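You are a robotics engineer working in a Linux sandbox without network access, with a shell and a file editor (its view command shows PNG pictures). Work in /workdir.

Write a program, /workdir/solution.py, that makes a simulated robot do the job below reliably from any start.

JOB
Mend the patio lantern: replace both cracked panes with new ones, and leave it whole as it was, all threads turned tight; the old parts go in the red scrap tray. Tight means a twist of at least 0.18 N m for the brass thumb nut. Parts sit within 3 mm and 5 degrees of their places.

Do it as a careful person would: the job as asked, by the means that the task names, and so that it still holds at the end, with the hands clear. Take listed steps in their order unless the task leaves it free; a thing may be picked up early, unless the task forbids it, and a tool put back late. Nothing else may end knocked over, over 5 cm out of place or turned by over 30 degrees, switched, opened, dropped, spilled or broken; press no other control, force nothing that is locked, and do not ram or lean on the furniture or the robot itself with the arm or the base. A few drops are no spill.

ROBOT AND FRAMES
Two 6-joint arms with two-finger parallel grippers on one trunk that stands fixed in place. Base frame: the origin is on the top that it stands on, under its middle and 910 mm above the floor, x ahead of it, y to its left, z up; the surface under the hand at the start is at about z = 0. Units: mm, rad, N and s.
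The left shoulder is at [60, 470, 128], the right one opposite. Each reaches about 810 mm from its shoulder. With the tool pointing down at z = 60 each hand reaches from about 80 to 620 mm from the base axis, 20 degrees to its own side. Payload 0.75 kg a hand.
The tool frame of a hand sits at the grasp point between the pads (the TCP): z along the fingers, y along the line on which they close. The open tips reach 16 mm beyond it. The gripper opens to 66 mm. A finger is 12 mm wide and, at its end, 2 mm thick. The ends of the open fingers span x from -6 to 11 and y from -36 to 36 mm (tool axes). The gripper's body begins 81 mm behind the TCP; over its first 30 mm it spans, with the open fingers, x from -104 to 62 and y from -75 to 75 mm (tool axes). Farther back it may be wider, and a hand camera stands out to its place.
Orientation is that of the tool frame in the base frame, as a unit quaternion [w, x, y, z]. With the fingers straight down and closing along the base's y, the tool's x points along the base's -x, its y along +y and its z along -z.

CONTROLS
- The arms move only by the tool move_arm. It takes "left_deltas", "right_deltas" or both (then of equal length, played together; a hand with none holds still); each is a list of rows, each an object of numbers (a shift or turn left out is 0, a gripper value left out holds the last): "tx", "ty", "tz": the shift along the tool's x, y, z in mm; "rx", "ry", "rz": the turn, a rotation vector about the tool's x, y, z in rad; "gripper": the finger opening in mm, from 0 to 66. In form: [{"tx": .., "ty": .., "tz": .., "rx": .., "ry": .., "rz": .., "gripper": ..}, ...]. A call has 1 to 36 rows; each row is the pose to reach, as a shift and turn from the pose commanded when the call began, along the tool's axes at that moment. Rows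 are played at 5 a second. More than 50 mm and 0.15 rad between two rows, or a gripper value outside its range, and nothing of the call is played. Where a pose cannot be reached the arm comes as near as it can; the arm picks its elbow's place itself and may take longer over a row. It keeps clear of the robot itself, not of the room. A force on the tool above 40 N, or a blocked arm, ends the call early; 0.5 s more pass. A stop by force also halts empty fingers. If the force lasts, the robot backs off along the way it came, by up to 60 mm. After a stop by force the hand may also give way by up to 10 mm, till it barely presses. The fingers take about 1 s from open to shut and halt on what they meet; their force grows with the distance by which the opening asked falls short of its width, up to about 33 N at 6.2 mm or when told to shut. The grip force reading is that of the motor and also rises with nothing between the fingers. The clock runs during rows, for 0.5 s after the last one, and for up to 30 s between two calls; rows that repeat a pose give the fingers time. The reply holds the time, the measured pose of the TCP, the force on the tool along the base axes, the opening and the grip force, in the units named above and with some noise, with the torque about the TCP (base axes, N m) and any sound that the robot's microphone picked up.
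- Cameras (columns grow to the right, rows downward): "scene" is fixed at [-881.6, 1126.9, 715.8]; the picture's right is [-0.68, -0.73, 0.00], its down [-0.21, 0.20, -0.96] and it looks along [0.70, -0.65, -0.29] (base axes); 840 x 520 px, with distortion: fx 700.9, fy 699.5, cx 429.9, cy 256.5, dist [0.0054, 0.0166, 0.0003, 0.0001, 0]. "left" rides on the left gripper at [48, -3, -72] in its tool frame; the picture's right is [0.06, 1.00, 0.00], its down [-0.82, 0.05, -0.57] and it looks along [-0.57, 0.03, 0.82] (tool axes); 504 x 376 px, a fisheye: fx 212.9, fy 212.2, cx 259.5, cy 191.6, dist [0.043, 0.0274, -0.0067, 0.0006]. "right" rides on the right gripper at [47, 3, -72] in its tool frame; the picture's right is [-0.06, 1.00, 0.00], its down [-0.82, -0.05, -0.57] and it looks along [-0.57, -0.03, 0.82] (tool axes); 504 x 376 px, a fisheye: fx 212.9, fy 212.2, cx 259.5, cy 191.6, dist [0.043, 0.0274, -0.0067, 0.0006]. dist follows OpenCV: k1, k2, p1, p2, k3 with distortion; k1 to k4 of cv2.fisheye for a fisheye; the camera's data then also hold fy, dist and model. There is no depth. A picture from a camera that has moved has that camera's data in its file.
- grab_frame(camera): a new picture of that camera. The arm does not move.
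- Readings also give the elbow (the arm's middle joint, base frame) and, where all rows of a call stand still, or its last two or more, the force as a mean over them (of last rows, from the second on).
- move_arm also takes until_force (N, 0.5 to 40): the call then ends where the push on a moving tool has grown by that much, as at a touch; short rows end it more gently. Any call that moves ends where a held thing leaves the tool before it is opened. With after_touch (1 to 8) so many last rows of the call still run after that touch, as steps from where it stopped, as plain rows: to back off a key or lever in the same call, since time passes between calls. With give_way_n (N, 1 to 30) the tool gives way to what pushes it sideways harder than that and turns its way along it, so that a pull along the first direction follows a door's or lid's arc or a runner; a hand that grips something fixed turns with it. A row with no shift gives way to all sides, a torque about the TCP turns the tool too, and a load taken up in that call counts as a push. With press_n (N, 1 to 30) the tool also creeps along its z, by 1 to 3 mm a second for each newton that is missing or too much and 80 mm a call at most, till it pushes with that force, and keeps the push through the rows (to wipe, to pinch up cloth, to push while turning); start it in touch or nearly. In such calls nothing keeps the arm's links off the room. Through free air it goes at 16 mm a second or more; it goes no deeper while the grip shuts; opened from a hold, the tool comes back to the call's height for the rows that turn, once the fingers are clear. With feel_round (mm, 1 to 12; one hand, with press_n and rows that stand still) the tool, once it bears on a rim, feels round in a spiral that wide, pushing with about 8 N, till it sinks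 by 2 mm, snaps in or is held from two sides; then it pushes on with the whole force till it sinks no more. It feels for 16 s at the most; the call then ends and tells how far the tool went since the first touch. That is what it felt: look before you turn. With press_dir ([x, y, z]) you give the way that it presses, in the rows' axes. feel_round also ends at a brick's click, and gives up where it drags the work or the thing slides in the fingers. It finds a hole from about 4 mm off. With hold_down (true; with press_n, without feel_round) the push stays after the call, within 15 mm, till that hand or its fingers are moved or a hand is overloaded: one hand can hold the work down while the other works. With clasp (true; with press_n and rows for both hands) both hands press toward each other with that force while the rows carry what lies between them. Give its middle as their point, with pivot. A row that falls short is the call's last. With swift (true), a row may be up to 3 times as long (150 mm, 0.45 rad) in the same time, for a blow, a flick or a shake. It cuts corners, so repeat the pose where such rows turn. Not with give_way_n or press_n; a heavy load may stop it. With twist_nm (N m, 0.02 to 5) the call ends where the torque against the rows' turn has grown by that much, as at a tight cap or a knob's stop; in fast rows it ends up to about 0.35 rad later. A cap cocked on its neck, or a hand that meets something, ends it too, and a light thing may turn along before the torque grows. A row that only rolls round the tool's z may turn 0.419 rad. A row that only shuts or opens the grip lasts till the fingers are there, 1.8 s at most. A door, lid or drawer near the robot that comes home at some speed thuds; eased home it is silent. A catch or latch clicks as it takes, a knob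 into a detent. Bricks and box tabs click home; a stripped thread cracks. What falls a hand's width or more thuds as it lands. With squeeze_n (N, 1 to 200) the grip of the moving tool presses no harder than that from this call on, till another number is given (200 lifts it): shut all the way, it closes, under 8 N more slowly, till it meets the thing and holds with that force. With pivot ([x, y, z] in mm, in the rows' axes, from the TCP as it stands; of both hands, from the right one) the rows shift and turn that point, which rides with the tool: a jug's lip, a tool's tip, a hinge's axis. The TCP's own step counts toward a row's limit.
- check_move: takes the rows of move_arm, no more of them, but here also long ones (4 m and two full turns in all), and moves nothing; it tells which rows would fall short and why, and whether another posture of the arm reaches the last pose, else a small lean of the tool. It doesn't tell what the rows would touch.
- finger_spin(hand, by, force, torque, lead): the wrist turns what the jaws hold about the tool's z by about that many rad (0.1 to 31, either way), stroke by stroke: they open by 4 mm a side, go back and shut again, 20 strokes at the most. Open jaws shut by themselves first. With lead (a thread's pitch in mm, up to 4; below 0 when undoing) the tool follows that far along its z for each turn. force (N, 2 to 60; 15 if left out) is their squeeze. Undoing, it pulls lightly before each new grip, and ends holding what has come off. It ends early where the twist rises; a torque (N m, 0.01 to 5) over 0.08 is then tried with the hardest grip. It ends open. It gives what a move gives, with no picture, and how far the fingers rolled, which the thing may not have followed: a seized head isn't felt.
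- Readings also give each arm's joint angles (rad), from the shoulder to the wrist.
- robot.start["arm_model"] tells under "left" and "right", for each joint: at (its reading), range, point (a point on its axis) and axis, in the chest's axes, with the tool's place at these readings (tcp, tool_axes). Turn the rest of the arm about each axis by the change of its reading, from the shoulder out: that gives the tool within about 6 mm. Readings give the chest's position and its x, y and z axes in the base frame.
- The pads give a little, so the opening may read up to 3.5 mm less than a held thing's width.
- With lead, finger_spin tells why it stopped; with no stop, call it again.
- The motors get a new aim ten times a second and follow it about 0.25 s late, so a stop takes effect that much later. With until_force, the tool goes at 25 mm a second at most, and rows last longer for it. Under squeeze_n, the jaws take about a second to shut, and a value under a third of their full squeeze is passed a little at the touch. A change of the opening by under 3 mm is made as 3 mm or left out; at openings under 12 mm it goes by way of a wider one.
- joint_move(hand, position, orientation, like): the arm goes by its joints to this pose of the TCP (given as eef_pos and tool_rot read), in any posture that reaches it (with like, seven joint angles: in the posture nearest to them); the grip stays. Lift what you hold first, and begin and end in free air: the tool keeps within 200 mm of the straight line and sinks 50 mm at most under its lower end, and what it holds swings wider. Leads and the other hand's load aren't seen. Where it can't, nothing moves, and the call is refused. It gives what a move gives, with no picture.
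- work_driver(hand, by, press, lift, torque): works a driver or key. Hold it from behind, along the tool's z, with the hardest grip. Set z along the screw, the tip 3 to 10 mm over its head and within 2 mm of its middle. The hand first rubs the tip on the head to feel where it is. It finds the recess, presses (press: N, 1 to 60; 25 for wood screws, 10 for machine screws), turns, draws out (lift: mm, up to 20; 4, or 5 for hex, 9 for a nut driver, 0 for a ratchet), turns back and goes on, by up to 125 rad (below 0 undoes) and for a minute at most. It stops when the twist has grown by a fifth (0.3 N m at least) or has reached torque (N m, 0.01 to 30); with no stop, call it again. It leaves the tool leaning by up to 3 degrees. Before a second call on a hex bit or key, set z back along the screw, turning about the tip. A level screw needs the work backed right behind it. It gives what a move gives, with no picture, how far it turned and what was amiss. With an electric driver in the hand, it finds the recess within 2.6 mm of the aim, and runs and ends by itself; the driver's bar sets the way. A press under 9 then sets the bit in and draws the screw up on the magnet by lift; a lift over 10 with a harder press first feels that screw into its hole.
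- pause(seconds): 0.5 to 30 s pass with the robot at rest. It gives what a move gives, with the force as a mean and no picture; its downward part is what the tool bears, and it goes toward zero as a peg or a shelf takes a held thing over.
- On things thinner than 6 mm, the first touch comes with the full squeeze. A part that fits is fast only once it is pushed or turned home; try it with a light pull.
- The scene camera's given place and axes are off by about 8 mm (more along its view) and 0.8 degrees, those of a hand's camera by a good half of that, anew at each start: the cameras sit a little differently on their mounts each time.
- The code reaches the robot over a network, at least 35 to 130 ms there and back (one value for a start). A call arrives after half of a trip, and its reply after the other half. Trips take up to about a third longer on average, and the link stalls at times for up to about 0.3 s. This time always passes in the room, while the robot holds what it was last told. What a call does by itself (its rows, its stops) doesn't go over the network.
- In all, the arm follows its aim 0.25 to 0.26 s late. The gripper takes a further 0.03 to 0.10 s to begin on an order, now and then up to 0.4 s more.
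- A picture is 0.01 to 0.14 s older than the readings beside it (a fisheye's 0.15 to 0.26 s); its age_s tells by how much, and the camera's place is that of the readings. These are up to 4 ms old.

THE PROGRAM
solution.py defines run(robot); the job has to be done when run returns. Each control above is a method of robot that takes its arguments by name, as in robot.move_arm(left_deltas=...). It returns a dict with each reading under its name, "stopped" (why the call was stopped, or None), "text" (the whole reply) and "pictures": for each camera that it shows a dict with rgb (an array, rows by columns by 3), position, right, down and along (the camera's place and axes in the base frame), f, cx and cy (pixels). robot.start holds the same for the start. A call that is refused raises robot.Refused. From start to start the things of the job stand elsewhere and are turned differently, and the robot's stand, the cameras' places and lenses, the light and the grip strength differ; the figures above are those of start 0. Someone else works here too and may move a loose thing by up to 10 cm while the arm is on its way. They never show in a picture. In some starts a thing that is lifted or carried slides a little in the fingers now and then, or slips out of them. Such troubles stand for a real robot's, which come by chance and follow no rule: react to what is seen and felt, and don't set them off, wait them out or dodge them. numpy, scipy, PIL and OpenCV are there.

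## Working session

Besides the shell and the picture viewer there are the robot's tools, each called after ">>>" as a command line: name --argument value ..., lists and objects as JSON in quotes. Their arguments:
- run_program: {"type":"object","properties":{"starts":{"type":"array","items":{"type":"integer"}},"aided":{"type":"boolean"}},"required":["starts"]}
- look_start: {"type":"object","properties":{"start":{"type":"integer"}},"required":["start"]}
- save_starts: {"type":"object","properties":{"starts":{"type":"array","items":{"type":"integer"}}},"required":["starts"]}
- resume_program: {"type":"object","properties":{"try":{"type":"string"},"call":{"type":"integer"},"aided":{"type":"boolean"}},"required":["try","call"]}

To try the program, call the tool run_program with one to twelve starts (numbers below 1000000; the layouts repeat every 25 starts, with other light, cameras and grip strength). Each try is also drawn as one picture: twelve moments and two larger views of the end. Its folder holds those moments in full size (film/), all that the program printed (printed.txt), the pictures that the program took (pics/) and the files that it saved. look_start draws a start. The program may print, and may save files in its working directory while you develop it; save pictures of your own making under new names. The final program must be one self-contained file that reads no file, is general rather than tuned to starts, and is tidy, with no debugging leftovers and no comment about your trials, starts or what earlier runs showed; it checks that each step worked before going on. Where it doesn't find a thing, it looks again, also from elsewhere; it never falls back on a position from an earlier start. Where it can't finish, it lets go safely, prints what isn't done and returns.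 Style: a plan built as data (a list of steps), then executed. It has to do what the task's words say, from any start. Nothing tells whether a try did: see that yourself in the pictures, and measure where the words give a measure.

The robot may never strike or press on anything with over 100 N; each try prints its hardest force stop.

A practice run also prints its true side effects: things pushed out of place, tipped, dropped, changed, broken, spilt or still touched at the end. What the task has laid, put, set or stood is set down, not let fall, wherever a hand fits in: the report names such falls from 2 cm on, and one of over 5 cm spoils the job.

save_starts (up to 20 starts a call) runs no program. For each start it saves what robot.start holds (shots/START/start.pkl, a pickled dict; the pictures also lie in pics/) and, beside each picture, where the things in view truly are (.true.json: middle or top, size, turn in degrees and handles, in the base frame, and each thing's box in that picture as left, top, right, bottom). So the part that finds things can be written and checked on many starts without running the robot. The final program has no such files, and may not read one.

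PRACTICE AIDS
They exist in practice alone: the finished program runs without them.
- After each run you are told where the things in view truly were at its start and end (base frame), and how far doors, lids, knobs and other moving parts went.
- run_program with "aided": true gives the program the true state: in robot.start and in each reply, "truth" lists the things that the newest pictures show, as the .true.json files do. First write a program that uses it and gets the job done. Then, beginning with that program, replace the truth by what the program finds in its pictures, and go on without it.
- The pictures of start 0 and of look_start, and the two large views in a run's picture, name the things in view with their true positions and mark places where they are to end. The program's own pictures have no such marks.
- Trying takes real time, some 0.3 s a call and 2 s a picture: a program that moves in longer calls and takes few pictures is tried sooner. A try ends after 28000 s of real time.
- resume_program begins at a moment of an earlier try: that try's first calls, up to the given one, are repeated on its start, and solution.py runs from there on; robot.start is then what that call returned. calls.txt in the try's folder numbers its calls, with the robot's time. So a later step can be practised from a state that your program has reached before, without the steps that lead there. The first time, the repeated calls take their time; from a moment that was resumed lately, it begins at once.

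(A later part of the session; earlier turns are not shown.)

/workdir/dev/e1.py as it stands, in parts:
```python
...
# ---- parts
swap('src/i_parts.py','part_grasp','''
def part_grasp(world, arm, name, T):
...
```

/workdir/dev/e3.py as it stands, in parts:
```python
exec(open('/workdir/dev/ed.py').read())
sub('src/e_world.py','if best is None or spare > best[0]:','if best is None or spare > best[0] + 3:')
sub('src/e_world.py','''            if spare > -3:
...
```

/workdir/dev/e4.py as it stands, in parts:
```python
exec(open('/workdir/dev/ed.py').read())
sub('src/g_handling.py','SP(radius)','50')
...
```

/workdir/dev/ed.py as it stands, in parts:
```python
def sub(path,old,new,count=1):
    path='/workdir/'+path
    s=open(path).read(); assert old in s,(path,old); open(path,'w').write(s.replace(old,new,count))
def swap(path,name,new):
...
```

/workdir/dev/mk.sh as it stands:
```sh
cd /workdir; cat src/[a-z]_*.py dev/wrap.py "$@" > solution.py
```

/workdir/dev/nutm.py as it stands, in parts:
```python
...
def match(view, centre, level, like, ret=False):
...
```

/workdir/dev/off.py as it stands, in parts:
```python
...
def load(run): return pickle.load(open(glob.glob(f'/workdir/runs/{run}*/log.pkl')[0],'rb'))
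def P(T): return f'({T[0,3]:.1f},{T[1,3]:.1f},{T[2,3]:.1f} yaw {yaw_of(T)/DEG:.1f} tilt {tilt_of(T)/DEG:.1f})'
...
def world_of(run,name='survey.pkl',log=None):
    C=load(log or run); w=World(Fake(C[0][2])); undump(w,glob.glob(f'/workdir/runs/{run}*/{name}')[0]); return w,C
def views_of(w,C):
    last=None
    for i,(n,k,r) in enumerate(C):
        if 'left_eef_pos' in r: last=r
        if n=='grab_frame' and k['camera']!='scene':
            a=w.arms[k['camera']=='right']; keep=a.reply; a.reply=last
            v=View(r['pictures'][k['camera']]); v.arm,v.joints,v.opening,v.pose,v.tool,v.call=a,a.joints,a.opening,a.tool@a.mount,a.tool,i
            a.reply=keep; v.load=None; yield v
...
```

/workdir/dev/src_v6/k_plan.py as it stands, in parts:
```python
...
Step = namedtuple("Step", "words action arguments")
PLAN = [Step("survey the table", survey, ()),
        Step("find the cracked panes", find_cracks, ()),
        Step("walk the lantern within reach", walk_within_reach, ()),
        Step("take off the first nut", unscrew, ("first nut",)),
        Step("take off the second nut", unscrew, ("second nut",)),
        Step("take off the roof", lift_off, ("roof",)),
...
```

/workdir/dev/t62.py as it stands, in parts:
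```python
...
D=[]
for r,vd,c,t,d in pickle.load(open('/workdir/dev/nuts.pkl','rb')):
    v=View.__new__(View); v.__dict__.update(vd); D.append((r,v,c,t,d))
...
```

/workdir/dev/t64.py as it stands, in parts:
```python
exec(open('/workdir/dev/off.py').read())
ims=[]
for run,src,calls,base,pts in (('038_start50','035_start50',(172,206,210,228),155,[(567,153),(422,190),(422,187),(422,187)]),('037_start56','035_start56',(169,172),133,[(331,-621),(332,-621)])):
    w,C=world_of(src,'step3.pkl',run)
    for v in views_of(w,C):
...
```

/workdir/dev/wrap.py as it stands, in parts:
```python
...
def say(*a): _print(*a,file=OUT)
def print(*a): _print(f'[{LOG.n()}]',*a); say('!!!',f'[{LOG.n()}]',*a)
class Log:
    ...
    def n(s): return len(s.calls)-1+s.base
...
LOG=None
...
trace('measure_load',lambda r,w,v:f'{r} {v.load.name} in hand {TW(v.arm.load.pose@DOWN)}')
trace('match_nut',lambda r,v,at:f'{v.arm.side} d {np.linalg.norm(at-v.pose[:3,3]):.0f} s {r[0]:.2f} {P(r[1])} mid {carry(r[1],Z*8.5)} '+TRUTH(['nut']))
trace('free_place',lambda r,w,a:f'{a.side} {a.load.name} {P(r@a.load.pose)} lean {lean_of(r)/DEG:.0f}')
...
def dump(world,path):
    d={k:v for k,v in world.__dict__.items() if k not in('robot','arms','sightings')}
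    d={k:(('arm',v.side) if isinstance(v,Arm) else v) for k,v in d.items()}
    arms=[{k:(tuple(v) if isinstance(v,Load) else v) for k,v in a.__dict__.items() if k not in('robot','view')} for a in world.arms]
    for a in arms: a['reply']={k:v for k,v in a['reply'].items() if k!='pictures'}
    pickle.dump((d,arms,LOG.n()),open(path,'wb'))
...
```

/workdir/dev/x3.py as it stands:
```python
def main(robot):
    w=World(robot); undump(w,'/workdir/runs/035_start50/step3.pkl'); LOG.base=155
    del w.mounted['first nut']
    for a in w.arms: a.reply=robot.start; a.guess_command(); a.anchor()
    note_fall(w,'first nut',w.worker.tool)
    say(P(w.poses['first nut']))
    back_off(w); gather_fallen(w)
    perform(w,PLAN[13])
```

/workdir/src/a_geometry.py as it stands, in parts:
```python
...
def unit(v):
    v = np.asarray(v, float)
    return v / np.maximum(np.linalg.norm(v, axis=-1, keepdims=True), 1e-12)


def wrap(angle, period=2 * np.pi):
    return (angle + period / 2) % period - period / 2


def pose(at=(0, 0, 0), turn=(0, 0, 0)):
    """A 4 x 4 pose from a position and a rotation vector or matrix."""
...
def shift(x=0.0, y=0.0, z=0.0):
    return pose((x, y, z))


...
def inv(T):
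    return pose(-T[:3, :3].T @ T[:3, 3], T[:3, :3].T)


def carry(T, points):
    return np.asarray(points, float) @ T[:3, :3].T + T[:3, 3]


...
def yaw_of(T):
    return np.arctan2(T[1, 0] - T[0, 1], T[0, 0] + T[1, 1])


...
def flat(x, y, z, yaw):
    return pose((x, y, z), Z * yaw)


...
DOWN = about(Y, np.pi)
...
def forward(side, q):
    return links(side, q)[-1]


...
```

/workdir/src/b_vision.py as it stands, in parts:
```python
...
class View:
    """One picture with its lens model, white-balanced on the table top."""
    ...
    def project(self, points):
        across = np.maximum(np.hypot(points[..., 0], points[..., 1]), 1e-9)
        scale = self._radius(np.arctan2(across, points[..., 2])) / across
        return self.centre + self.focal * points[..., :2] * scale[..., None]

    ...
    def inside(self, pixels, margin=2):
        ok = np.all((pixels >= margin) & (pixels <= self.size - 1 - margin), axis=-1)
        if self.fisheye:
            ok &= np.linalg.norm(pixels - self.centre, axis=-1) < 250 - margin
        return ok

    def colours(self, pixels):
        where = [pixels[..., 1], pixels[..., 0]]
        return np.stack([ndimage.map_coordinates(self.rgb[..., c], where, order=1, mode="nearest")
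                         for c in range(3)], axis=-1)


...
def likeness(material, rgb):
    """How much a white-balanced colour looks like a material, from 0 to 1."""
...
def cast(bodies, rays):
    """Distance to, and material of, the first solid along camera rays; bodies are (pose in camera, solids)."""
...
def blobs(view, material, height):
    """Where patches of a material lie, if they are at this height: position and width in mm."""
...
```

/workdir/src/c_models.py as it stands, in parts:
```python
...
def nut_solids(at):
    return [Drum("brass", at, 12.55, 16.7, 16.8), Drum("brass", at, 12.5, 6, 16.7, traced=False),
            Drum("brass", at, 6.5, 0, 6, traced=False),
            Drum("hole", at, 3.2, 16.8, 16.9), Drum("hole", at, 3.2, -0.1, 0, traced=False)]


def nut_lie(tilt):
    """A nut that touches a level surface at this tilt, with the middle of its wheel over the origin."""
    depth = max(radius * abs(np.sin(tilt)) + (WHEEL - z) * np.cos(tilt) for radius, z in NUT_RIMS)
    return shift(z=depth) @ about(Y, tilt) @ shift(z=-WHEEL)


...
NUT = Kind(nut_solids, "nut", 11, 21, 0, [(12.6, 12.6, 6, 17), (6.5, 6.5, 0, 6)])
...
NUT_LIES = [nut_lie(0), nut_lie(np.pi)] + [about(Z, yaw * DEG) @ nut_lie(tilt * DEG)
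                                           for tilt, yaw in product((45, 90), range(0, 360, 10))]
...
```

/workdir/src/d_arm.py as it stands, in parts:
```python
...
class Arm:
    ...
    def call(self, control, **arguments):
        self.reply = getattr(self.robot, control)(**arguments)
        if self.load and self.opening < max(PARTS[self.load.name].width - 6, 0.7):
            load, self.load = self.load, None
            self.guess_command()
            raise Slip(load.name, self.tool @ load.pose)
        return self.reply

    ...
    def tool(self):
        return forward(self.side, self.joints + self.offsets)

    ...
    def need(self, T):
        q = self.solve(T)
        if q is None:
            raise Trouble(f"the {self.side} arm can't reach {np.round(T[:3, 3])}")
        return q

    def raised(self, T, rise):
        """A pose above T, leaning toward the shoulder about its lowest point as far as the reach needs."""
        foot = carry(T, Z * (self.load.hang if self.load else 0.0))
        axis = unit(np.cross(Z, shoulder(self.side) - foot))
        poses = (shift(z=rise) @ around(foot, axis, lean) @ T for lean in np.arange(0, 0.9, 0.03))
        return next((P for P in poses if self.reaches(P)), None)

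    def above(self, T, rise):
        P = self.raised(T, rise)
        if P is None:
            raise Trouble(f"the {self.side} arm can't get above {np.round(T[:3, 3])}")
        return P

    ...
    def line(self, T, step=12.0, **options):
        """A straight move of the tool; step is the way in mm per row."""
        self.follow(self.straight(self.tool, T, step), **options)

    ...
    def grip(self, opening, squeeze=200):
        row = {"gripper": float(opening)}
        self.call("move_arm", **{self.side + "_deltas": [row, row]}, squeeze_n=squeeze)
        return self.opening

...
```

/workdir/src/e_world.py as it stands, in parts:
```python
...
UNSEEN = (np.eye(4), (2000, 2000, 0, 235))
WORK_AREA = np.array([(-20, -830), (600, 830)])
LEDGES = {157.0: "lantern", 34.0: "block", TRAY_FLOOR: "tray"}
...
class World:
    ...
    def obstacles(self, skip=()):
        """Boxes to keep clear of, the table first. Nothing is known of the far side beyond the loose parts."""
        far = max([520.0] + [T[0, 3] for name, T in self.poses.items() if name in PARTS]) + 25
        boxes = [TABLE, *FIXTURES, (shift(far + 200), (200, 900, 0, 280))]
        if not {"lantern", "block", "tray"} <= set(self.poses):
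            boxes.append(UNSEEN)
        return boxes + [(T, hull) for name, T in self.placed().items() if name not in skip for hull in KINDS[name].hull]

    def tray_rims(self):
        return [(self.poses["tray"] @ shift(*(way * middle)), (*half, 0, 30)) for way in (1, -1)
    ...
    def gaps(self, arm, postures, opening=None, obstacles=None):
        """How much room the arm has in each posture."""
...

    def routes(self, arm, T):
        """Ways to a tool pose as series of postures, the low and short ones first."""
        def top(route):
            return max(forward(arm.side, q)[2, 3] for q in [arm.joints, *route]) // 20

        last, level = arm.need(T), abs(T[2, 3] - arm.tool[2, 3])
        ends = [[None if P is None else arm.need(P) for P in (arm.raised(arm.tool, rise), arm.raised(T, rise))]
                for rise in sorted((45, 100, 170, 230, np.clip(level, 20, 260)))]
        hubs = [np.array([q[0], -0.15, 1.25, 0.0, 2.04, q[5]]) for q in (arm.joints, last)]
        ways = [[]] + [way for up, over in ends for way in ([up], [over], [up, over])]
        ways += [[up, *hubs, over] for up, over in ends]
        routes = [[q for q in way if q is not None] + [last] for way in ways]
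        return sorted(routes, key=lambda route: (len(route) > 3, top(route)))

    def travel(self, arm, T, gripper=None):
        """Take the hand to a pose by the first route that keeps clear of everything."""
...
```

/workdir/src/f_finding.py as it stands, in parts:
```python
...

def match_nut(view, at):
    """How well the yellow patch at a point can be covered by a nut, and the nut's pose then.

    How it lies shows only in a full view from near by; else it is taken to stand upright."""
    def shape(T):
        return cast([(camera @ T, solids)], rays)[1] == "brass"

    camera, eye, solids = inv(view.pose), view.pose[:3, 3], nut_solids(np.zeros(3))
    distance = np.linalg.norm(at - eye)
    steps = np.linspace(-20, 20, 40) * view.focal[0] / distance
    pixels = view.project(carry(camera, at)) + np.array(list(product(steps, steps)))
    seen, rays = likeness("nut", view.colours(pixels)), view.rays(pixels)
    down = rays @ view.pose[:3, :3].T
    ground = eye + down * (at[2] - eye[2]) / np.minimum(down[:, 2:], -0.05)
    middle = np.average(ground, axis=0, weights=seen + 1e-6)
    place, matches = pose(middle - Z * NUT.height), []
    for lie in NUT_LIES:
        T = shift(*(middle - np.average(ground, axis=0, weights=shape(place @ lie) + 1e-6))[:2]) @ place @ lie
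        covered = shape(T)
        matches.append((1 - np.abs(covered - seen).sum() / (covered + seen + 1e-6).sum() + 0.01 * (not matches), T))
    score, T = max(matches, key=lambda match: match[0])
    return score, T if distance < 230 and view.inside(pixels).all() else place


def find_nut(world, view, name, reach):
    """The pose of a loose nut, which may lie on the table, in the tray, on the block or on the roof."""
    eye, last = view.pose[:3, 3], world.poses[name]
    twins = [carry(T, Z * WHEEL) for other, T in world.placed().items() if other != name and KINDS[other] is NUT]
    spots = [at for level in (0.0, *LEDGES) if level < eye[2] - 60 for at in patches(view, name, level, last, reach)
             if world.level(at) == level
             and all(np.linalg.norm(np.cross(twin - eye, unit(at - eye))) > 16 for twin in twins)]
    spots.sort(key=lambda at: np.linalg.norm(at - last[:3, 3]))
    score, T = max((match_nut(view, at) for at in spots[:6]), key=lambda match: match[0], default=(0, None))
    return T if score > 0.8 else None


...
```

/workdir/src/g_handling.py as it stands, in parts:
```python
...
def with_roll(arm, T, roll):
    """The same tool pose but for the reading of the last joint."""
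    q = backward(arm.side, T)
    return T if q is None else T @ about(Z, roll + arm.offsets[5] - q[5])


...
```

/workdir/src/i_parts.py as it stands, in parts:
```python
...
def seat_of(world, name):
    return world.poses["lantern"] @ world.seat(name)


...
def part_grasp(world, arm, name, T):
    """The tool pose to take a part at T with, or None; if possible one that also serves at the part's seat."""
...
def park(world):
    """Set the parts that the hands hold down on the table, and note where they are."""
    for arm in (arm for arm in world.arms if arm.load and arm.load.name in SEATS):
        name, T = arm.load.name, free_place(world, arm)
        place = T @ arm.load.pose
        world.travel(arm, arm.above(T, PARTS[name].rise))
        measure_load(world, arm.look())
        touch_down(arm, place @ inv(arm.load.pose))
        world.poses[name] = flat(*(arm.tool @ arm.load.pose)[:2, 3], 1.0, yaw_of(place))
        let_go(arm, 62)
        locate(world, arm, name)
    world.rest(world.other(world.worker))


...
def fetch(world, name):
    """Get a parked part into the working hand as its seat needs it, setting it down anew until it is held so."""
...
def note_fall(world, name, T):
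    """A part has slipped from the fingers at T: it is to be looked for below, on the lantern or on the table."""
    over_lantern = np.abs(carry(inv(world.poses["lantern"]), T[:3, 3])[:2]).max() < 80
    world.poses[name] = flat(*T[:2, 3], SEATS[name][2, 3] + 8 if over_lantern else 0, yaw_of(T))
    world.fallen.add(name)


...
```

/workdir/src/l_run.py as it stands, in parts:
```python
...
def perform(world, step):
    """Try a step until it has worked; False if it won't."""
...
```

View /workdir/dev/m.png

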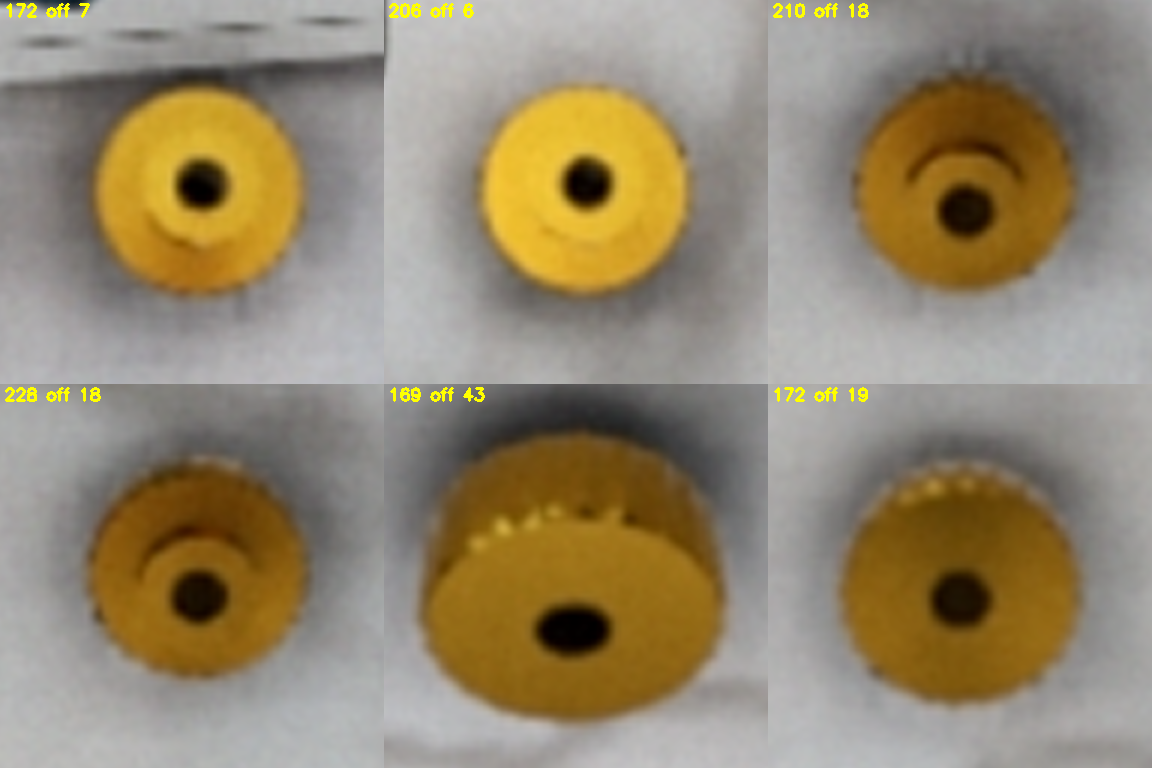

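```bash
cd /workdir && cat > dev/t65.py <<'EOF'
exec(open('/workdir/dev/off.py').read())
src=open('/workdir/src/f_finding.py').read()
a=src.index('def match_nut'); b=src.index('def find_nut')
exec(src[a:b].replace('def match_nut','def scores').replace("    score, T = max(matches","    return np.array([m[0] for m in matches])\n    score, T = max(matches").replace(" + 0.01 * (not matches)",""))
def show(v,at,tag):
    s=scores(v,at); e=v.pose[:3,3]-at
    return (np.degrees(np.arccos(e[2]/np.linalg.norm(e))),s[0],s[1],s[2:38].max(),s[38:].max())
for run,srcr,calls,base,pts in (('038_start50','035_start50',(172,206,210,228),155,[(567,153),(422,190),(422,187),(422,187)]),('037_start56','035_start56',(141,144,169,172),133,[(386,-400),(385,-402),(331,-621),(332,-621)])):
    w,C=world_of(srcr,'step3.pkl',run)
    for v in views_of(w,C):
        if v.call+base in calls:
            print(v.call+base,np.round(show(v,np.array([*pts[calls.index(v.call+base)],11.]),''),3).tolist())
rows=[]
for r,vd,c,t,d in pickle.load(open('/workdir/dev/nuts.pkl','rb')):
    if d>230 or min(c[1],376-c[1])<40: continue
    v=View.__new__(View); v.__dict__.update(vd)
    cand=[(np.linalg.norm(at[:2]-np.array(t['centre'][:2])),at,w) for at,w in blobs(v,'nut',11)]
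    _,at,w=min(cand,key=lambda x:x[0])
    rows.append((t['tilt'],d,*show(v,at,'')))
R=np.array(rows); np.set_printoptions(precision=3)
U=R[R[:,0]==0]
for lo,hi in ((0,14),(14,24),(24,40),(40,80)):
    m=(U[:,2]>=lo)&(U[:,2]<hi)
    if m.any(): print(lo,hi,m.sum(),'up-down',np.percentile(U[m,3]-U[m,4],[0,10,50,100]),'up-45',np.percentile(U[m,3]-U[m,5],[0,10,50]),'up-90',np.percentile(U[m,3]-U[m,6],[0,10,50]))
print(R[R[:,0]!=0])
# route
w,C=world_of('035_start50','step3.pkl','038_start50')
r=[c[2] for c in C[:56] if 'left_eef_pos' in c[2]][-1]
for a in w.arms: a.reply=r
del w.mounted['first nut']; w.poses['first nut']=flat(422,187.4,0,0)@nut_lie(np.pi)
arm=w.worker; T=part_grasp(w,arm,'first nut',w.poses['first nut']); print(P(T@DOWN),arm.need(T),arm.joints)
T=arm.above(T,62)
for route in w.routes(arm,T):
    stops=[arm.joints,*route]
    postures=np.vstack([np.linspace(a,b,14) for a,b in zip(stops,stops[1:])])
    g=w.gaps(arm,postures,38); i=g.argmin()
    print(len(route),[round(forward(arm.side,q)[2,3]) for q in route],g[[0,-1]].round(),round(g.min()),i,[round(w.gaps(arm,postures[i:i+1],38,[o])[0]) for o in w.obstacles()])
EOF
python3 dev/t65.py
```

```text
172 [6.77, 0.928, 0.926, 0.907, 0.841]
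206 [5.692, 0.931, 0.931, 0.907, 0.833]
210 [18.444, 0.902, 0.939, 0.908, 0.895]
228 [18.168, 0.899, 0.941, 0.912, 0.891]
141 [19.096, 0.77, 0.785, 0.828, 0.91]
144 [6.005, 0.745, 0.761, 0.762, 0.929]
169 [42.871, 0.961, 0.911, 0.911, 0.91]
172 [18.725, 0.943, 0.925, 0.912, 0.895]
0 14 4 up-down [0.031 0.032 0.035 0.044] up-45 [0.016 0.016 0.026] up-90 [0.095 0.098 0.138]
14 24 79 up-down [0.008 0.021 0.032 0.051] up-45 [0.015 0.023 0.035] up-90 [0.032 0.05  0.069]
24 40 24 up-down [0.011 0.013 0.028 0.051] up-45 [0.016 0.018 0.028] up-90 [0.013 0.017 0.03 ]
40 80 29 up-down [-0.055  0.01   0.03   0.055] up-45 [-0.125  0.021  0.039] up-90 [-0.118  0.017  0.036]
[[ 90.    151.514   1.954   0.771   0.787   0.774   0.934]
 [ 90.    148.962  58.544   0.89    0.872   0.911   0.931]
 [ 90.    152.068  61.191   0.839   0.833   0.873   0.877]
 [ 90.    127.146  59.196   0.881   0.871   0.907   0.958]
 [ 90.    148.925  61.342   0.824   0.811   0.858   0.884]
 [ 90.    147.913  45.04    0.74    0.762   0.797   0.925]
 [ 90.    148.922  25.401   0.773   0.806   0.834   0.93 ]
 [ 90.    150.53   46.591   0.886   0.874   0.898   0.913]
 [ 90.    152.162  27.209   0.862   0.87    0.899   0.926]]
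(422.0,183.9,14.0 yaw -90.0 tilt 40.0) [-0.822  0.873  1.046  0.365  1.743  0.637] [-0.631  0.403  1.492 -0.078  1.224 -0.701]
1 [73] [20. 19.] -3 5 [55, 308, 235, 515, -3, 103, 59, 87, 73, 225, 44, 38, 50, 39, 77, 107, 180, 188]
2 [93, 73] [20. 19.] -4 5 [62, 308, 236, 512, -4, 108, 60, 90, 76, 228, 51, 45, 51, 39, 78, 107, 180, 189]
2 [106, 73] [20. 19.] -3 19 [68, 308, 236, 511, -3, 112, 59, 92, 78, 231, 57, 51, 52, 40, 77, 106, 180, 188]
3 [106, 93, 73] [20. 19.] -4 19 [75, 308, 237, 509, -4, 118, 60, 95, 82, 235, 64, 58, 54, 42, 78, 106, 180, 189]
2 [118, 73] [20. 19.] -5 5 [71, 308, 236, 509, -5, 115, 60, 95, 82, 232, 60, 54, 54, 41, 79, 108, 181, 190]
2 [131, 73] [20. 19.] -4 19 [84, 309, 238, 507, -4, 123, 60, 99, 87, 240, 73, 67, 57, 45, 78, 105, 180, 189]
3 [131, 118, 73] [20. 19.] -4 29 [108, 275, 205, 436, 48, 93, 20, 107, 89, 171, 97, 92, 10, -4, 41, 78, 152, 160]
2 [173, 73] [20. 19.] -10 5 [92, 309, 236, 502, -10, 132, 66, 111, 99, 242, 81, 75, 64, 51, 84, 111, 187, 196]
2 [186, 73] [20. 19.] -5 19 [118, 310, 240, 498, -5, 146, 73, 122, 110, 261, 107, 101, 77, 65, 88, 105, 185, 196]
3 [186, 173, 73] [20. 19.] -6 19 [156, 311, 242, 492, -6, 176, 98, 152, 121, 285, 145, 139, 97, 85, 111, 114, 201, 213]
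2 [256, 73] [20. 19.] -8 19 [160, 311, 238, 488, -8, 175, 96, 157, 124, 291, 149, 144, 97, 84, 113, 110, 200, 212]
2 [243, 73] [20. 19.] -9 5 [120, 309, 242, 498, -9, 152, 76, 134, 115, 263, 109, 104, 80, 68, 92, 110, 190, 201]
3 [256, 243, 73] [20. 19.] -1 38 [104, 274, 206, 435, 44, 93, 22, 109, 93, 169, 93, 88, 12, -1, 43, 80, 155, 163]
2 [316, 73] [20. 19.] -14 20 [179, 304, 224, 469, -14, 188, 102, 176, 137, 291, 168, 163, 105, 92, 119, 117, 209, 222]
2 [304, 73] [20. 19.] -9 4 [128, 313, 248, 497, -9, 155, 80, 145, 116, 279, 118, 112, 86, 75, 92, 107, 190, 201]
3 [316, 304, 73] [20. 19.] -1 5 [157, 331, 251, 518, -1, 174, 109, 168, 140, 300, 146, 140, 116, 102, 121, 125, 218, 230]
5 [106, 370, 370, 93, 73] [20. 19.] -6 54 [111, 275, 213, 440, 54, 102, 14, 105, 84, 177, 101, 95, 7, -6, 34, 70, 145, 152]
5 [131, 370, 370, 118, 73] [20. 19.] -4 57 [108, 275, 205, 436, 48, 93, 20, 107, 89, 171, 97, 92, 10, -4, 41, 78, 152, 160]
5 [186, 370, 370, 173, 73] [20. 19.] -2 64 [105, 275, 203, 435, 45, 91, 22, 108, 92, 169, 94, 88, 12, -2, 43, 80, 155, 162]
5 [256, 370, 370, 243, 73] [20. 19.] -1 66 [104, 274, 206, 435, 44, 93, 22, 109, 93, 169, 93, 88, 12, -1, 43, 80, 155, 163]
5 [316, 370, 370, 304, 73] [20. 19.] -1 5 [157, 331, 251, 518, -1, 174, 109, 168, 140, 300, 146, 140, 116, 102, 121, 125, 218, 230]
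```

```bash
cd /workdir && cat > dev/e5.py <<'EOF'
exec(open('/workdir/dev/ed.py').read())
swap('src/f_finding.py','match_nut','''
def match_nut(view, at, last):
    """How well the yellow patch at a point can be covered by a nut, and the nut's pose then.

    How it lies shows only in a full view from near by; in doubt it is taken to lie as at its last pose."""
    def shape(T):
        return cast([(camera @ T, solids)], rays)[1] == "brass"

    camera, eye, solids = inv(view.pose), view.pose[:3, 3], nut_solids(np.zeros(3))
    distance = np.linalg.norm(at - eye)
    steps = np.linspace(-20, 20, 40) * view.focal[0] / distance
    pixels = view.project(carry(camera, at)) + np.array(list(product(steps, steps)))
    seen, rays = likeness("nut", view.colours(pixels)), view.rays(pixels)
    down = rays @ view.pose[:3, :3].T
    ground = eye + down * (at[2] - eye[2]) / np.minimum(down[:, 2:], -0.05)
    middle = np.average(ground, axis=0, weights=seen + 1e-6)
    place, known, matches = pose(middle - Z * NUT.height), max(NUT_LIES, key=lambda lie: lie[:3, 2] @ last[:3, 2]), []
    for lie in NUT_LIES:
        T = shift(*(middle - np.average(ground, axis=0, weights=shape(place @ lie) + 1e-6))[:2]) @ place @ lie
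        covered = shape(T)
        overlap = 1 - np.abs(covered - seen).sum() / (covered + seen + 1e-6).sum()
        matches.append((overlap + 0.01 * np.isclose(lie[2, 2], known[2, 2]), T))
    score, T = max(matches, key=lambda match: match[0])
    return score, T if distance < 230 and view.inside(pixels).all() else place @ known
''')
sub('src/f_finding.py','match_nut(view, at) for at','match_nut(view, at, last) for at')
sub('dev/wrap.py',"lambda r,v,at:f'{v.arm.side} d","lambda r,v,at,l:None if r[0]<0.7 else f'{v.arm.side} d")
swap('src/e_world.py','routes','''
    def routes(self, arm, T):
        """Ways to a tool pose as series of postures, the low and short ones first."""
        def column(foot, rise):
            poses = (arm.raised(foot, height) for height in np.linspace(0, rise, int(rise / 110) + 2)[1:])
            return [arm.need(P) for P in poses if P is not None]

        last, level = arm.need(T), np.clip(abs(T[2, 3] - arm.tool[2, 3]), 20, 260)
        ends = [(column(arm.tool, rise), column(T, rise)[::-1]) for rise in sorted((level, 45, 100, 170, 230))]
        hubs = [np.array([q[0], -0.15, 1.25, 0.0, 2.04, q[5]]) for q in (arm.joints, last)]
        ways = [[]] + [way for up, over in ends for way in (up, over, up + over)]
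        ways.sort(key=lambda way: max(forward(arm.side, q)[2, 3] for q in [arm.joints, *way, last]) // 20)
        return [way + [last] for way in ways + [up + hubs + over for up, over in ends]]
''')
sub('src/i_parts.py','''        world.poses[name] = flat(*(arm.tool @ arm.load.pose)[:2, 3], 1.0, yaw_of(place))''','''        world.poses[name] = shift(*(arm.tool @ arm.load.pose - place)[:2, 3], 1.0) @ place''')
EOF
python3 dev/e5.py; sh dev/mk.sh dev/x3.py; python3 dev/t63.py 1 160 0
```

```text
['1', '160', '0'] {'first nut': ([455.9, 189.4, 1.0], [813.1, 232.9, 2.0]), 'second nut': ([601.3, 216.1, 1.1], [967.6, 349.9, 2.7]), 'roof': ([503.8, 217.9, 0.2], [1078.3, 433.0, 0.6]), 'frame': ([571.2, 198.3, 0.5], [853.4, 205.9, 1.8])}
```

>>> resume_program --try "035_start50" --call 155 --aided true

```text
start 50: the program ran to its end; ended at 496 s after 66 calls; force stops 0; side effects: none; picture: runs/039_start50/film.png
truly, at the start (base frame, mm): patio lantern middle [167.0, 38.0, 85.0], turned -136.0 degrees; lantern pane middle [243.0, 254.0, 65.0], turned -89.0 degrees; lantern pane middle [296.0, 255.0, 65.0], turned -89.0 degrees; lantern pane middle [202.0, 2.0, 85.0], turned -136.0 degrees; lantern pane middle [203.0, 73.0, 85.0], turned -46.0 degrees; lantern frame middle [167.0, 38.0, 148.0], turned -136.0 degrees; lantern roof middle [167.0, 38.0, 189.0], turned -136.0 degrees; brass thumb nut middle [168.0, 112.0, 165.0], turned -136.0 degrees; brass thumb nut middle [166.0, -36.0, 165.0], turned -136.0 degrees; cracked pane middle [132.0, 74.0, 85.0], turned -136.0 degrees; cracked pane middle [131.0, 3.0, 85.0], turned -46.0 degrees; scrap tray top [267.0, -231.0, 4.0], turned -76.0 degrees; pane block middle [269.0, 254.0,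 17.0], turned -89.0 degrees; red scrap tray middle [267.0, -231.0, 15.0], turned -76.0 degrees; leaflet middle [685.0, 174.0, 133.0], turned -82.0 degrees
truly, at the end (base frame, mm): patio lantern middle [259.0, 42.0, 85.0], turned 156.0 degrees; lantern pane middle [243.0, 254.0, 65.0], turned -89.0 degrees; lantern pane middle [296.0, 255.0, 65.0], turned -89.0 degrees; lantern pane middle [238.0, -4.0, 85.0], turned 156.0 degrees; lantern pane middle [304.0, 22.0, 85.0], turned -114.0 degrees; lantern frame middle [259.0, 42.0, 148.0], turned 156.0 degrees; lantern roof middle [259.0, 42.0, 189.0], turned 156.0 degrees; brass thumb nut middle [427.0, 187.0, 9.0], turned -67.0 degrees; brass thumb nut middle [189.0, 15.0, 165.0], turned 156.0 degrees; cracked pane middle [279.0, 87.0, 85.0], turned 156.0 degrees; cracked pane middle [213.0, 62.0, 85.0], turned -114.0 degrees; scrap tray top [267.0, -231.0, 4.0], turned -76.0 degrees; pane block middle [269.0, 254.0, 17.0], turned -89.0 degrees; red scrap tray middle [267.0, -231.0, 15.0], turned -76.0 degrees
[206] put back the first nut: the left arm has no free way to [422. 184.  76.]
[206] put back the first nut: the left arm has no free way to [422. 184.  76.]
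[206] put back the first nut: the left arm has no free way to [422. 184.  76.]
[221] put back the first nut: the left arm has no free way to [424. 183.  76.]
[221] put back the first nut: the left arm has no free way to [424. 183.  76.]
[221] put back the first nut: the left arm has no free way to [424. 183.  76.]
```

```bash
cd /workdir && cut -c1-230 runs/039_start50/out.txt | grep -v resisting_twist | head -70
```

```text
(404.3,205.0,0.0 yaw 166.3 tilt 0.0)
[169 t384] match_nut left d 327 s 0.91 (566.2,154.0,0.0 yaw 0.0 tilt 0.0) mid [566.16 154.03   8.5 ] <brass thumb nut [574.0, 154.0, 9.0] 25.0 180> <brass thumb nut [189.0, 15.0, 165.0] 156.0 0> 
[172 t390] match_nut left d 155 s 0.94 (567.0,153.0,0.0 yaw 0.0 tilt 0.0) mid [567.04 153.02   8.5 ] <brass thumb nut [574.0, 154.0, 9.0] 25.0 180> <brass thumb nut [189.0, 15.0, 165.0] 156.0 0> 
[173 t394] approach left first nut at (563.5,153.0,17.2 yaw 180.0 tilt 40.0) err [-0.94 -0.35  0.15  0.07 -0.34  0.24] q [-0.67  0.67  1.44  0.71  0.61  1.84] 
[174 t395] seize left first nut F [ 0.9 -1.  -0.5] o 23.1 
[175 t398] free_place left first nut (420.0,190.0,0.0 yaw -90.0 tilt 0.0) lean 40 
[180 t417] measure_load True first nut in hand [-11.27  -0.08  21.02 -60.83   0.03 169.33] 
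[181 t419] descend True z 37.4 miss [-0.09 -0.56  0.23] bear 1.7 F [ 0.5 -0.8  1.6] o 23.1 
[197 t435] descend False z 13.4 miss [ 1.41 -1.17  4.02] bear 5.1 F [-1.   1.9  5.3] o 23.1 
[197 t435] touch_down -6.0 at (421.6,188.7,-5.9 yaw -89.9 tilt 0.6) 
[202 t442] match_nut left d 157 s 0.94 (421.6,190.0,0.0 yaw 0.0 tilt 0.0) mid [421.57 189.97   8.5 ] <brass thumb nut [427.0, 187.0, 9.0] -67.0 180> <brass thumb nut [189.0, 15.0, 165.0] 156.0 0> 
[206 t454] match_nut left d 151 s 0.94 (422.3,187.6,17.0 yaw 0.0 tilt 180.0) mid [422.3  187.61   8.5 ] <brass thumb nut [427.0, 187.0, 9.0] -67.0 180> <brass thumb nut [189.0, 15.0, 165.0] 156.0 0> 
!!! [206] put back the first nut: the left arm has no free way to [422. 184.  76.]
!!! [206] put back the first nut: the left arm has no free way to [422. 184.  76.]
!!! [206] put back the first nut: the left arm has no free way to [422. 184.  76.]
[209 t465] recognise left lantern (253.9,41.4,0.3 yaw -24.1 tilt 0.2) q 0.99 n 188 <patio lantern [259.0, 42.0, 85.0] 156.0 0> 
[212 t470] recognise left block (265.2,254.9,-0.3 yaw 91.4 tilt 0.1) q 0.98 n 42 <pane block [269.0, 254.0, 17.0] -89.0 0> 
[216 t482] recognise right tray (263.8,-229.3,-3.5 yaw 103.9 tilt 0.2) q 0.96 n 159 <red scrap tray [267.0, -231.0, 15.0] -76.0 0> 
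[220 t492] match_nut left d 298 s 0.91 (423.6,186.8,17.0 yaw 0.0 tilt 180.0) mid [423.63 186.8    8.5 ] <brass thumb nut [427.0, 187.0, 9.0] -67.0 180> <brass thumb nut [189.0, 15.0, 165.0] 156.0 0> 
!!! [221] put back the first nut: the left arm has no free way to [424. 183.  76.]
!!! [221] put back the first nut: the left arm has no free way to [424. 183.  76.]
!!! [221] put back the first nut: the left arm has no free way to [424. 183.  76.]
```

```bash
cd /workdir && cat > dev/t66.py <<'EOF'
exec(open('/workdir/dev/off.py').read())
w,C=world_of('035_start50','step3.pkl','039_start50')
r=[c[2] for c in C[:52] if 'left_eef_pos' in c[2]][-1]
for a in w.arms: a.reply=r
del w.mounted['first nut']; w.poses['first nut']=flat(422,187.4,0,0)@nut_lie(np.pi)
arm=w.worker; T=part_grasp(w,arm,'first nut',w.poses['first nut']); print(P(T@DOWN),arm.need(T),arm.joints)
T=arm.above(T,62)
print([(o[0][:3,3].round().tolist(),o[1]) for o in w.obstacles()])
for route in w.routes(arm,T)[10:]:
    stops=[arm.joints,*route]
    postures=np.vstack([np.linspace(a,b,14) for a,b in zip(stops,stops[1:])])
    g=w.gaps(arm,postures,38); i=g.argmin()
    o=[round(w.gaps(arm,postures[i:i+1],38,[o])[0]) for o in w.obstacles()]
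    print(len(route),[round(forward(arm.side,q)[2,3]) for q in route],g[[0,-1]].round(),round(g.min()),i,np.argmin(o),postures[i],P(forward(arm.side,postures[i])@DOWN))
EOF
python3 dev/t66.py
```

```text
(422.0,183.9,14.0 yaw -90.0 tilt 40.0) [-0.82  0.87  1.05  0.36  1.74  0.64] [-0.63  0.4   1.5  -0.08  1.22 -0.7 ]
[([0.0, 0.0, 0.0], (2000, 2000, -50, 0)), ([-30.0, 0.0, 0.0], (45, 45, 0, 300)), ([10.0, 480.0, 0.0], (125, 115, 0, 90)), ([10.0, -480.0, 0.0], (125, 115, 0, 90)), ([745.0, 0.0, 0.0], (200, 900, 0, 280)), ([254.0, 42.0, 0.0], (70, 70, 0, 28)), ([254.0, 42.0, 0.0], (57, 57, 28, 170)), ([266.0, 255.0, 0.0], (60, 55, 0, 34)), ([266.0, 255.0, 0.0], (47, 31, 34, 121)), ([263.0, -231.0, 0.0], (120, 85, 0, 30)), ([422.0, 187.0, 17.0], (12.6, 12.6, 6, 17)), ([422.0, 187.0, 17.0], (6.5, 6.5, 0, 6)), ([254.0, 42.0, 143.0], (64, 64, 0, 10)), ([254.0, 42.0, 153.0], (74, 74, 0, 4)), ([254.0, 42.0, 153.0], (42, 42, 4, 20)), ([254.0, 42.0, 153.0], (17, 17, 20, 72)), ([184.0, 16.0, 157.0], (12.6, 12.6, 6, 17)), ([184.0, 16.0, 157.0], (6.5, 6.5, 0, 6))]
3 [170, 255, 73] [20. 19.] -8 33 4 [-0.7   0.53  0.98  0.1   1.81 -0.16] (428.0,182.9,179.4 yaw -30.3 tilt 11.6)
3 [243, 158, 73] [20. 19.] -9 5 4 [-0.71  0.49  1.17  0.14  1.57 -0.11] (439.1,181.5,139.5 yaw -34.9 tilt 9.3)
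5 [170, 255, 243, 158, 73] [20. 19.] -3 63 13 [-0.82  0.78  0.88  0.41  1.97  0.76] (425.3,183.8,112.4 yaw -86.9 tilt 36.2)
4 [162, 239, 315, 73] [20. 19.] -14 48 4 [-0.72  0.63  0.76  0.13  1.98 -0.05] (434.3,175.5,197.6 yaw -35.9 tilt 14.5)
4 [304, 227, 150, 73] [20. 19.] -9 4 4 [-0.7   0.45  1.21  0.11  1.49 -0.23] (443.3,176.5,147.9 yaw -27.2 tilt 6.0)
7 [162, 239, 315, 304, 227, 150, 73] [20. 19.] -3 90 13 [-0.82  0.77  0.88  0.41  1.98  0.76] (424.8,184.1,114.4 yaw -86.9 tilt 36.2)
5 [105, 370, 370, 93, 73] [20. 19.] -6 54 13 [-0.82  0.71  0.97  0.36  1.93  0.73] (415.0,185.0,119.3 yaw -85.9 tilt 33.3)
5 [130, 370, 370, 118, 73] [20. 19.] -4 57 13 [-0.82  0.76  0.9   0.4   1.97  0.76] (423.1,185.1,114.6 yaw -86.8 tilt 36.1)
5 [185, 370, 370, 173, 73] [20. 19.] -2 64 13 [-0.82  0.78  0.88  0.41  1.98  0.76] (426.3,183.3,111.7 yaw -87.0 tilt 36.3)
7 [170, 255, 370, 370, 243, 158, 73] [20. 19.] -3 91 13 [-0.82  0.78  0.88  0.41  1.97  0.76] (425.3,183.8,112.4 yaw -86.9 tilt 36.2)
9 [162, 239, 315, 370, 370, 304, 227, 150, 73] [20. 19.] -3 118 13 [-0.82  0.77  0.88  0.41  1.98  0.76] (424.8,184.1,114.4 yaw -86.9 tilt 36.2)
```

```bash
cd /workdir && cat > dev/e6.py <<'EOF'
exec(open('/workdir/dev/ed.py').read())
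sub('src/e_world.py','''            boxes.append(UNSEEN)
''','''            boxes.append(UNSEEN)
        elif "roof" in self.mounted and "lantern" not in skip:
            boxes.append((self.poses["lantern"], UNDER_EAVES))
''')
sub('src/e_world.py','''WORK_AREA = ''','''UNDER_EAVES = (74, 74, 0, 153)
WORK_AREA = ''')
EOF
python3 dev/e6.py; python3 dev/t66.py | cut -c1-150 | head -4; python3 dev/t63.py 1 160 0; sh dev/mk.sh dev/x3.py
```

```text
(422.0,190.9,14.0 yaw 90.0 tilt 40.0) [-0.36  0.41  1.92 -1.09  0.76 -1.26] [-0.63  0.4   1.5  -0.08  1.22 -0.7 ]
[([0.0, 0.0, 0.0], (2000, 2000, -50, 0)), ([-30.0, 0.0, 0.0], (45, 45, 0, 300)), ([10.0, 480.0, 0.0], (125, 115, 0, 90)), ([10.0, -480.0, 0.0], (125, 
3 [170, 255, 88] [20. 48.] -8 34 4 [-0.51  0.32  1.4  -0.48  1.35 -1.05] (423.2,164.8,171.1 yaw 36.2 tilt 27.5)
3 [261, 175, 88] [20. 48.] -2 5 4 [-0.53  0.29  1.51 -0.34  1.23 -1.15] (425.9,185.0,144.3 yaw 41.2 tilt 19.7)
['1', '160', '0'] {'first nut': ([465.4, 189.5, 1.4], [813.1, 232.9, 4.8]), 'second nut': ([605.9, 217.6, 1.2], [973.1, 349.9, 2.7]), 'roof': ([504.3, 217.9, 0.2], [1078.3, 433.0, 0.6]), 'frame': ([571.8, 198.3, 0.5], [853.4, 205.9, 1.8])}
```

>>> resume_program --try "035_start50" --call 155 --aided true

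```text
start 50: the program ran to its end; ended at 609 s after 142 calls; force stops 0; side effects: none; picture: runs/040_start50/film.png
truly, at the start (base frame, mm): patio lantern middle [167.0, 38.0, 85.0], turned -136.0 degrees; lantern pane middle [243.0, 254.0, 65.0], turned -89.0 degrees; lantern pane middle [296.0, 255.0, 65.0], turned -89.0 degrees; lantern pane middle [202.0, 2.0, 85.0], turned -136.0 degrees; lantern pane middle [203.0, 73.0, 85.0], turned -46.0 degrees; lantern frame middle [167.0, 38.0, 148.0], turned -136.0 degrees; lantern roof middle [167.0, 38.0, 189.0], turned -136.0 degrees; brass thumb nut middle [168.0, 112.0, 165.0], turned -136.0 degrees; brass thumb nut middle [166.0, -36.0, 165.0], turned -136.0 degrees; cracked pane middle [132.0, 74.0, 85.0], turned -136.0 degrees; cracked pane middle [131.0, 3.0, 85.0], turned -46.0 degrees; scrap tray top [267.0, -231.0, 4.0], turned -76.0 degrees; pane block middle [269.0, 254.0, 17.0], turned -89.0 degrees; red scrap tray middle [267.0, -231.0, 15.0], turned -76.0 degrees; leaflet middle [685.0, 174.0, 133.0], turned -82.0 degrees
truly, at the end (base frame, mm): patio lantern middle [259.0, 42.0, 85.0], turned 156.0 degrees; lantern pane middle [243.0, 254.0, 65.0], turned -89.0 degrees; lantern pane middle [296.0, 255.0, 65.0], turned -89.0 degrees; lantern pane middle [238.0, -4.0, 85.0], turned 156.0 degrees; lantern pane middle [304.0, 22.0, 85.0], turned -114.0 degrees; lantern frame middle [259.0, 42.0, 148.0], turned 156.0 degrees; lantern roof middle [259.0, 42.0, 189.0], turned 156.0 degrees; brass thumb nut middle [328.0, 69.0, 171.0], turned -137.0 degrees; brass thumb nut middle [189.0, 15.0, 165.0], turned 156.0 degrees; cracked pane middle [279.0, 87.0, 85.0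], turned 156.0 degrees; cracked pane middle [213.0, 62.0, 85.0], turned -114.0 degrees; scrap tray top [267.0, -231.0, 4.0], turned -76.0 degrees; pane block middle [269.0, 254.0, 17.0], turned -89.0 degrees; red scrap tray middle [267.0, -231.0, 15.0], turned -76.0 degrees; leaflet middle [686.0, 174.0, 133.0], turned -82.0 degrees
```

```bash
cd /workdir && cut -c1-200 runs/040_start50/out.txt | grep -v "resisting_twist\|descend" | head -70
```

```text
(404.3,205.0,0.0 yaw 166.3 tilt 0.0)
[169 t384] match_nut left d 328 s 0.91 (566.8,153.7,0.0 yaw 0.0 tilt 0.0) mid [566.75 153.69   8.5 ] <brass thumb nut [574.0, 154.0, 9.0] 25.0 180> <brass thumb nut [189.0, 15.0, 165.0] 156.0 0> 
[172 t390] match_nut left d 156 s 0.94 (567.1,152.9,0.0 yaw 0.0 tilt 0.0) mid [567.14 152.87   8.5 ] <brass thumb nut [574.0, 154.0, 9.0] 25.0 180> <brass thumb nut [189.0, 15.0, 165.0] 156.0 0> 
[175 t396] approach left first nut at (563.6,152.9,17.2 yaw 180.0 tilt 40.0) err [-0.65 -0.36 -0.17  0.1  -0.18  0.13] q [-0.67  0.67  1.44  0.72  0.61  1.84] 
[176 t398] seize left first nut F [ 0.6 -1.3 -0.3] o 23.1 
[177 t400] free_place left first nut (430.0,240.0,0.0 yaw 90.0 tilt 0.0) lean 40 
[180 t406] measure_load True first nut in hand [-12.31   0.01  20.7  -61.41  -0.15 169.21] 
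[195 t422] touch_down -6.5 at (429.9,239.4,-6.5 yaw 90.2 tilt 0.2) 
[200 t430] match_nut left d 159 s 0.94 (429.9,238.8,0.0 yaw 0.0 tilt 0.0) mid [429.86 238.83   8.5 ] <brass thumb nut [435.0, 241.0, 9.0] 115.0 180> <brass thumb nut [189.0, 15.0, 165.0] 156.0 0> 
[204 t443] match_nut left d 153 s 0.94 (430.0,241.5,17.0 yaw 0.0 tilt 180.0) mid [430.03 241.47   8.5 ] <brass thumb nut [435.0, 241.0, 9.0] 115.0 180> <brass thumb nut [189.0, 15.0, 165.0] 156.0 0> 
[208 t457] match_nut left d 154 s 0.94 (430.4,239.6,17.0 yaw 0.0 tilt 180.0) mid [430.41 239.59   8.5 ] <brass thumb nut [435.0, 241.0, 9.0] 115.0 180> <brass thumb nut [189.0, 15.0, 165.0] 156.0 0> 
[215 t469] approach left first nut at (430.4,236.1,14.0 yaw -90.0 tilt 40.0) err [-0.24  0.53 -1.94 -0.11 -0.24 -0.26] q [-0.74  0.76  1.27  0.4   1.61  0.65] (3.1s)
[216 t470] seize left first nut F [ 3.8 -3.2  0.5] o 23.1 
[217 t473] free_place left first nut (430.0,198.7,15.4 yaw -0.0 tilt 100.0) lean 40 
[221 t490] measure_load True first nut in hand [  5.33   0.49   1.53 104.07 104.44  37.69] 
[235 t505] touch_down -2.2 at (430.3,198.4,13.2 yaw -0.4 tilt 100.1) 
[240 t512] match_nut left d 136 s 0.92 (431.6,195.6,12.6 yaw 90.0 tilt 90.0) mid [431.56 204.08  12.6 ] <brass thumb nut [436.0, 208.0, 12.0] 0.0 90> <brass thumb nut [189.0, 15.0, 165.0] 156.0 0> 
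[243 t519] match_nut left d 156 s 0.94 (430.9,201.2,12.6 yaw 90.0 tilt 90.0) mid [430.88 209.68  12.6 ] <brass thumb nut [436.0, 208.0, 12.0] 0.0 90> <brass thumb nut [189.0, 15.0, 165.0] 156.0 0> 
[246 t526] approach left first nut at (430.9,217.7,16.8 yaw 90.0 tilt 40.0) err [ 0.11  0.68 -0.31  0.02 -0.04 -0.02] q [-0.29  0.4   1.93 -1.06  0.81 -1.23] 
[247 t527] seize left first nut F [ 1.4 -0.6 -0.2] o 23.1 
[248 t530] free_place left first nut (430.0,242.0,1.1 yaw -90.0 tilt 10.0) lean 40 
[252 t547] measure_load False first nut in hand [ 9.75 -0.6  14.3   0.1  50.14 -0.47] 
[265 t561] touch_down -1.3 at (429.6,241.9,-0.1 yaw -90.0 tilt 9.9) 
[270 t569] match_nut left d 129 s 0.95 (430.4,241.6,0.0 yaw 0.0 tilt 0.0) mid [430.44 241.57   8.5 ] <brass thumb nut [436.0, 238.0, 9.0] -112.0 0> <brass thumb nut [189.0, 15.0, 165.0] 156.0 0> 
[273 t574] match_nut left d 154 s 0.96 (431.2,238.1,0.0 yaw 0.0 tilt 0.0) mid [431.23 238.13   8.5 ] <brass thumb nut [436.0, 238.0, 9.0] -112.0 0> <brass thumb nut [189.0, 15.0, 165.0] 156.0 0> 
[275 t579] approach left first nut at (431.2,238.1,18.5 yaw -90.0 tilt 0.0) err [ 0.43 -0.03 -0.33 -0.21  0.06 -0.27] q [-0.53  0.43  1.68 -0.08  1.01  0.97] 
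[276 t580] seize left first nut F [ 1.3 -1.4  0.2] o 23.1 
[280 t589] recognise left lantern (253.2,41.5,0.1 yaw -24.1 tilt 0.3) q 0.81 n 144 <patio lantern [259.0, 42.0, 85.0] 156.0 0> 
[280 t589] measure_load True first nut in hand [ -0.51   0.05  20.55  -0.45   0.61 -90.05] 
```

```bash
cd /workdir && cat > dev/x4.py <<'EOF'
def main(robot):
    w=steps(robot,0,3)
    arm=w.worker; name='first nut'; rng=np.random.default_rng(int(abs(w.poses['lantern'][0,3])*10))
    def one(w,k):
        fetch(w,name)
        S=seat_of(w,name); L=w.poses['lantern']; out=unit((S-L)[:3,3]*(1,1,0)); here=arm.tool[:3,3]
        if k==0: at=S[:3,3]+np.cross(Z,out)*18-out*14+Z*32; way=np.zeros(3)
        elif k==1: at=S[:3,3]+out*14+Z*32; way=unit((here-at)*(1,1,0))*30
        elif k==2: at=L[:3,3]+unit((here-L[:3,3])*(1,1,0))*105+Z*188; way=np.zeros(3)
        elif k==3: at=w.poses['block'][:3,3]+(20,10,150); way=np.zeros(3)
        else:
            at=here+(S[:3,3]-here)*rng.uniform(0.1,0.7); at[2]=rng.uniform(120,190); way=unit((S[:3,3]-here)*(1,1,0))*40*rng.choice([-1,1])
        T=with_roll(arm,pose(at)@inv(arm.load.pose),0)
        T=arm.above(T,1); w.travel(arm,T)
        arm.load=None
        if way.any(): arm.line(pose(way)@T,14,gripper=38)
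        else: arm.grip(38)
        arm.call('pause',seconds=1.5)
        say('DROPPED',k,at,way)
        note_fall(w,name,arm.tool)
    for k in range(7):
        if not perform(w,Step(f'drop {k}',one,(k,))): return
        dump(w,f'step{20+k}.pkl'); say(f'=== STEP {20+k} call {LOG.n()}')
        if not perform(w,Step(f'gather {k}',gather_fallen,())): return
    perform(w,PLAN[13])
EOF
sh dev/mk.sh dev/x4.py
```

```text
(no output)
```

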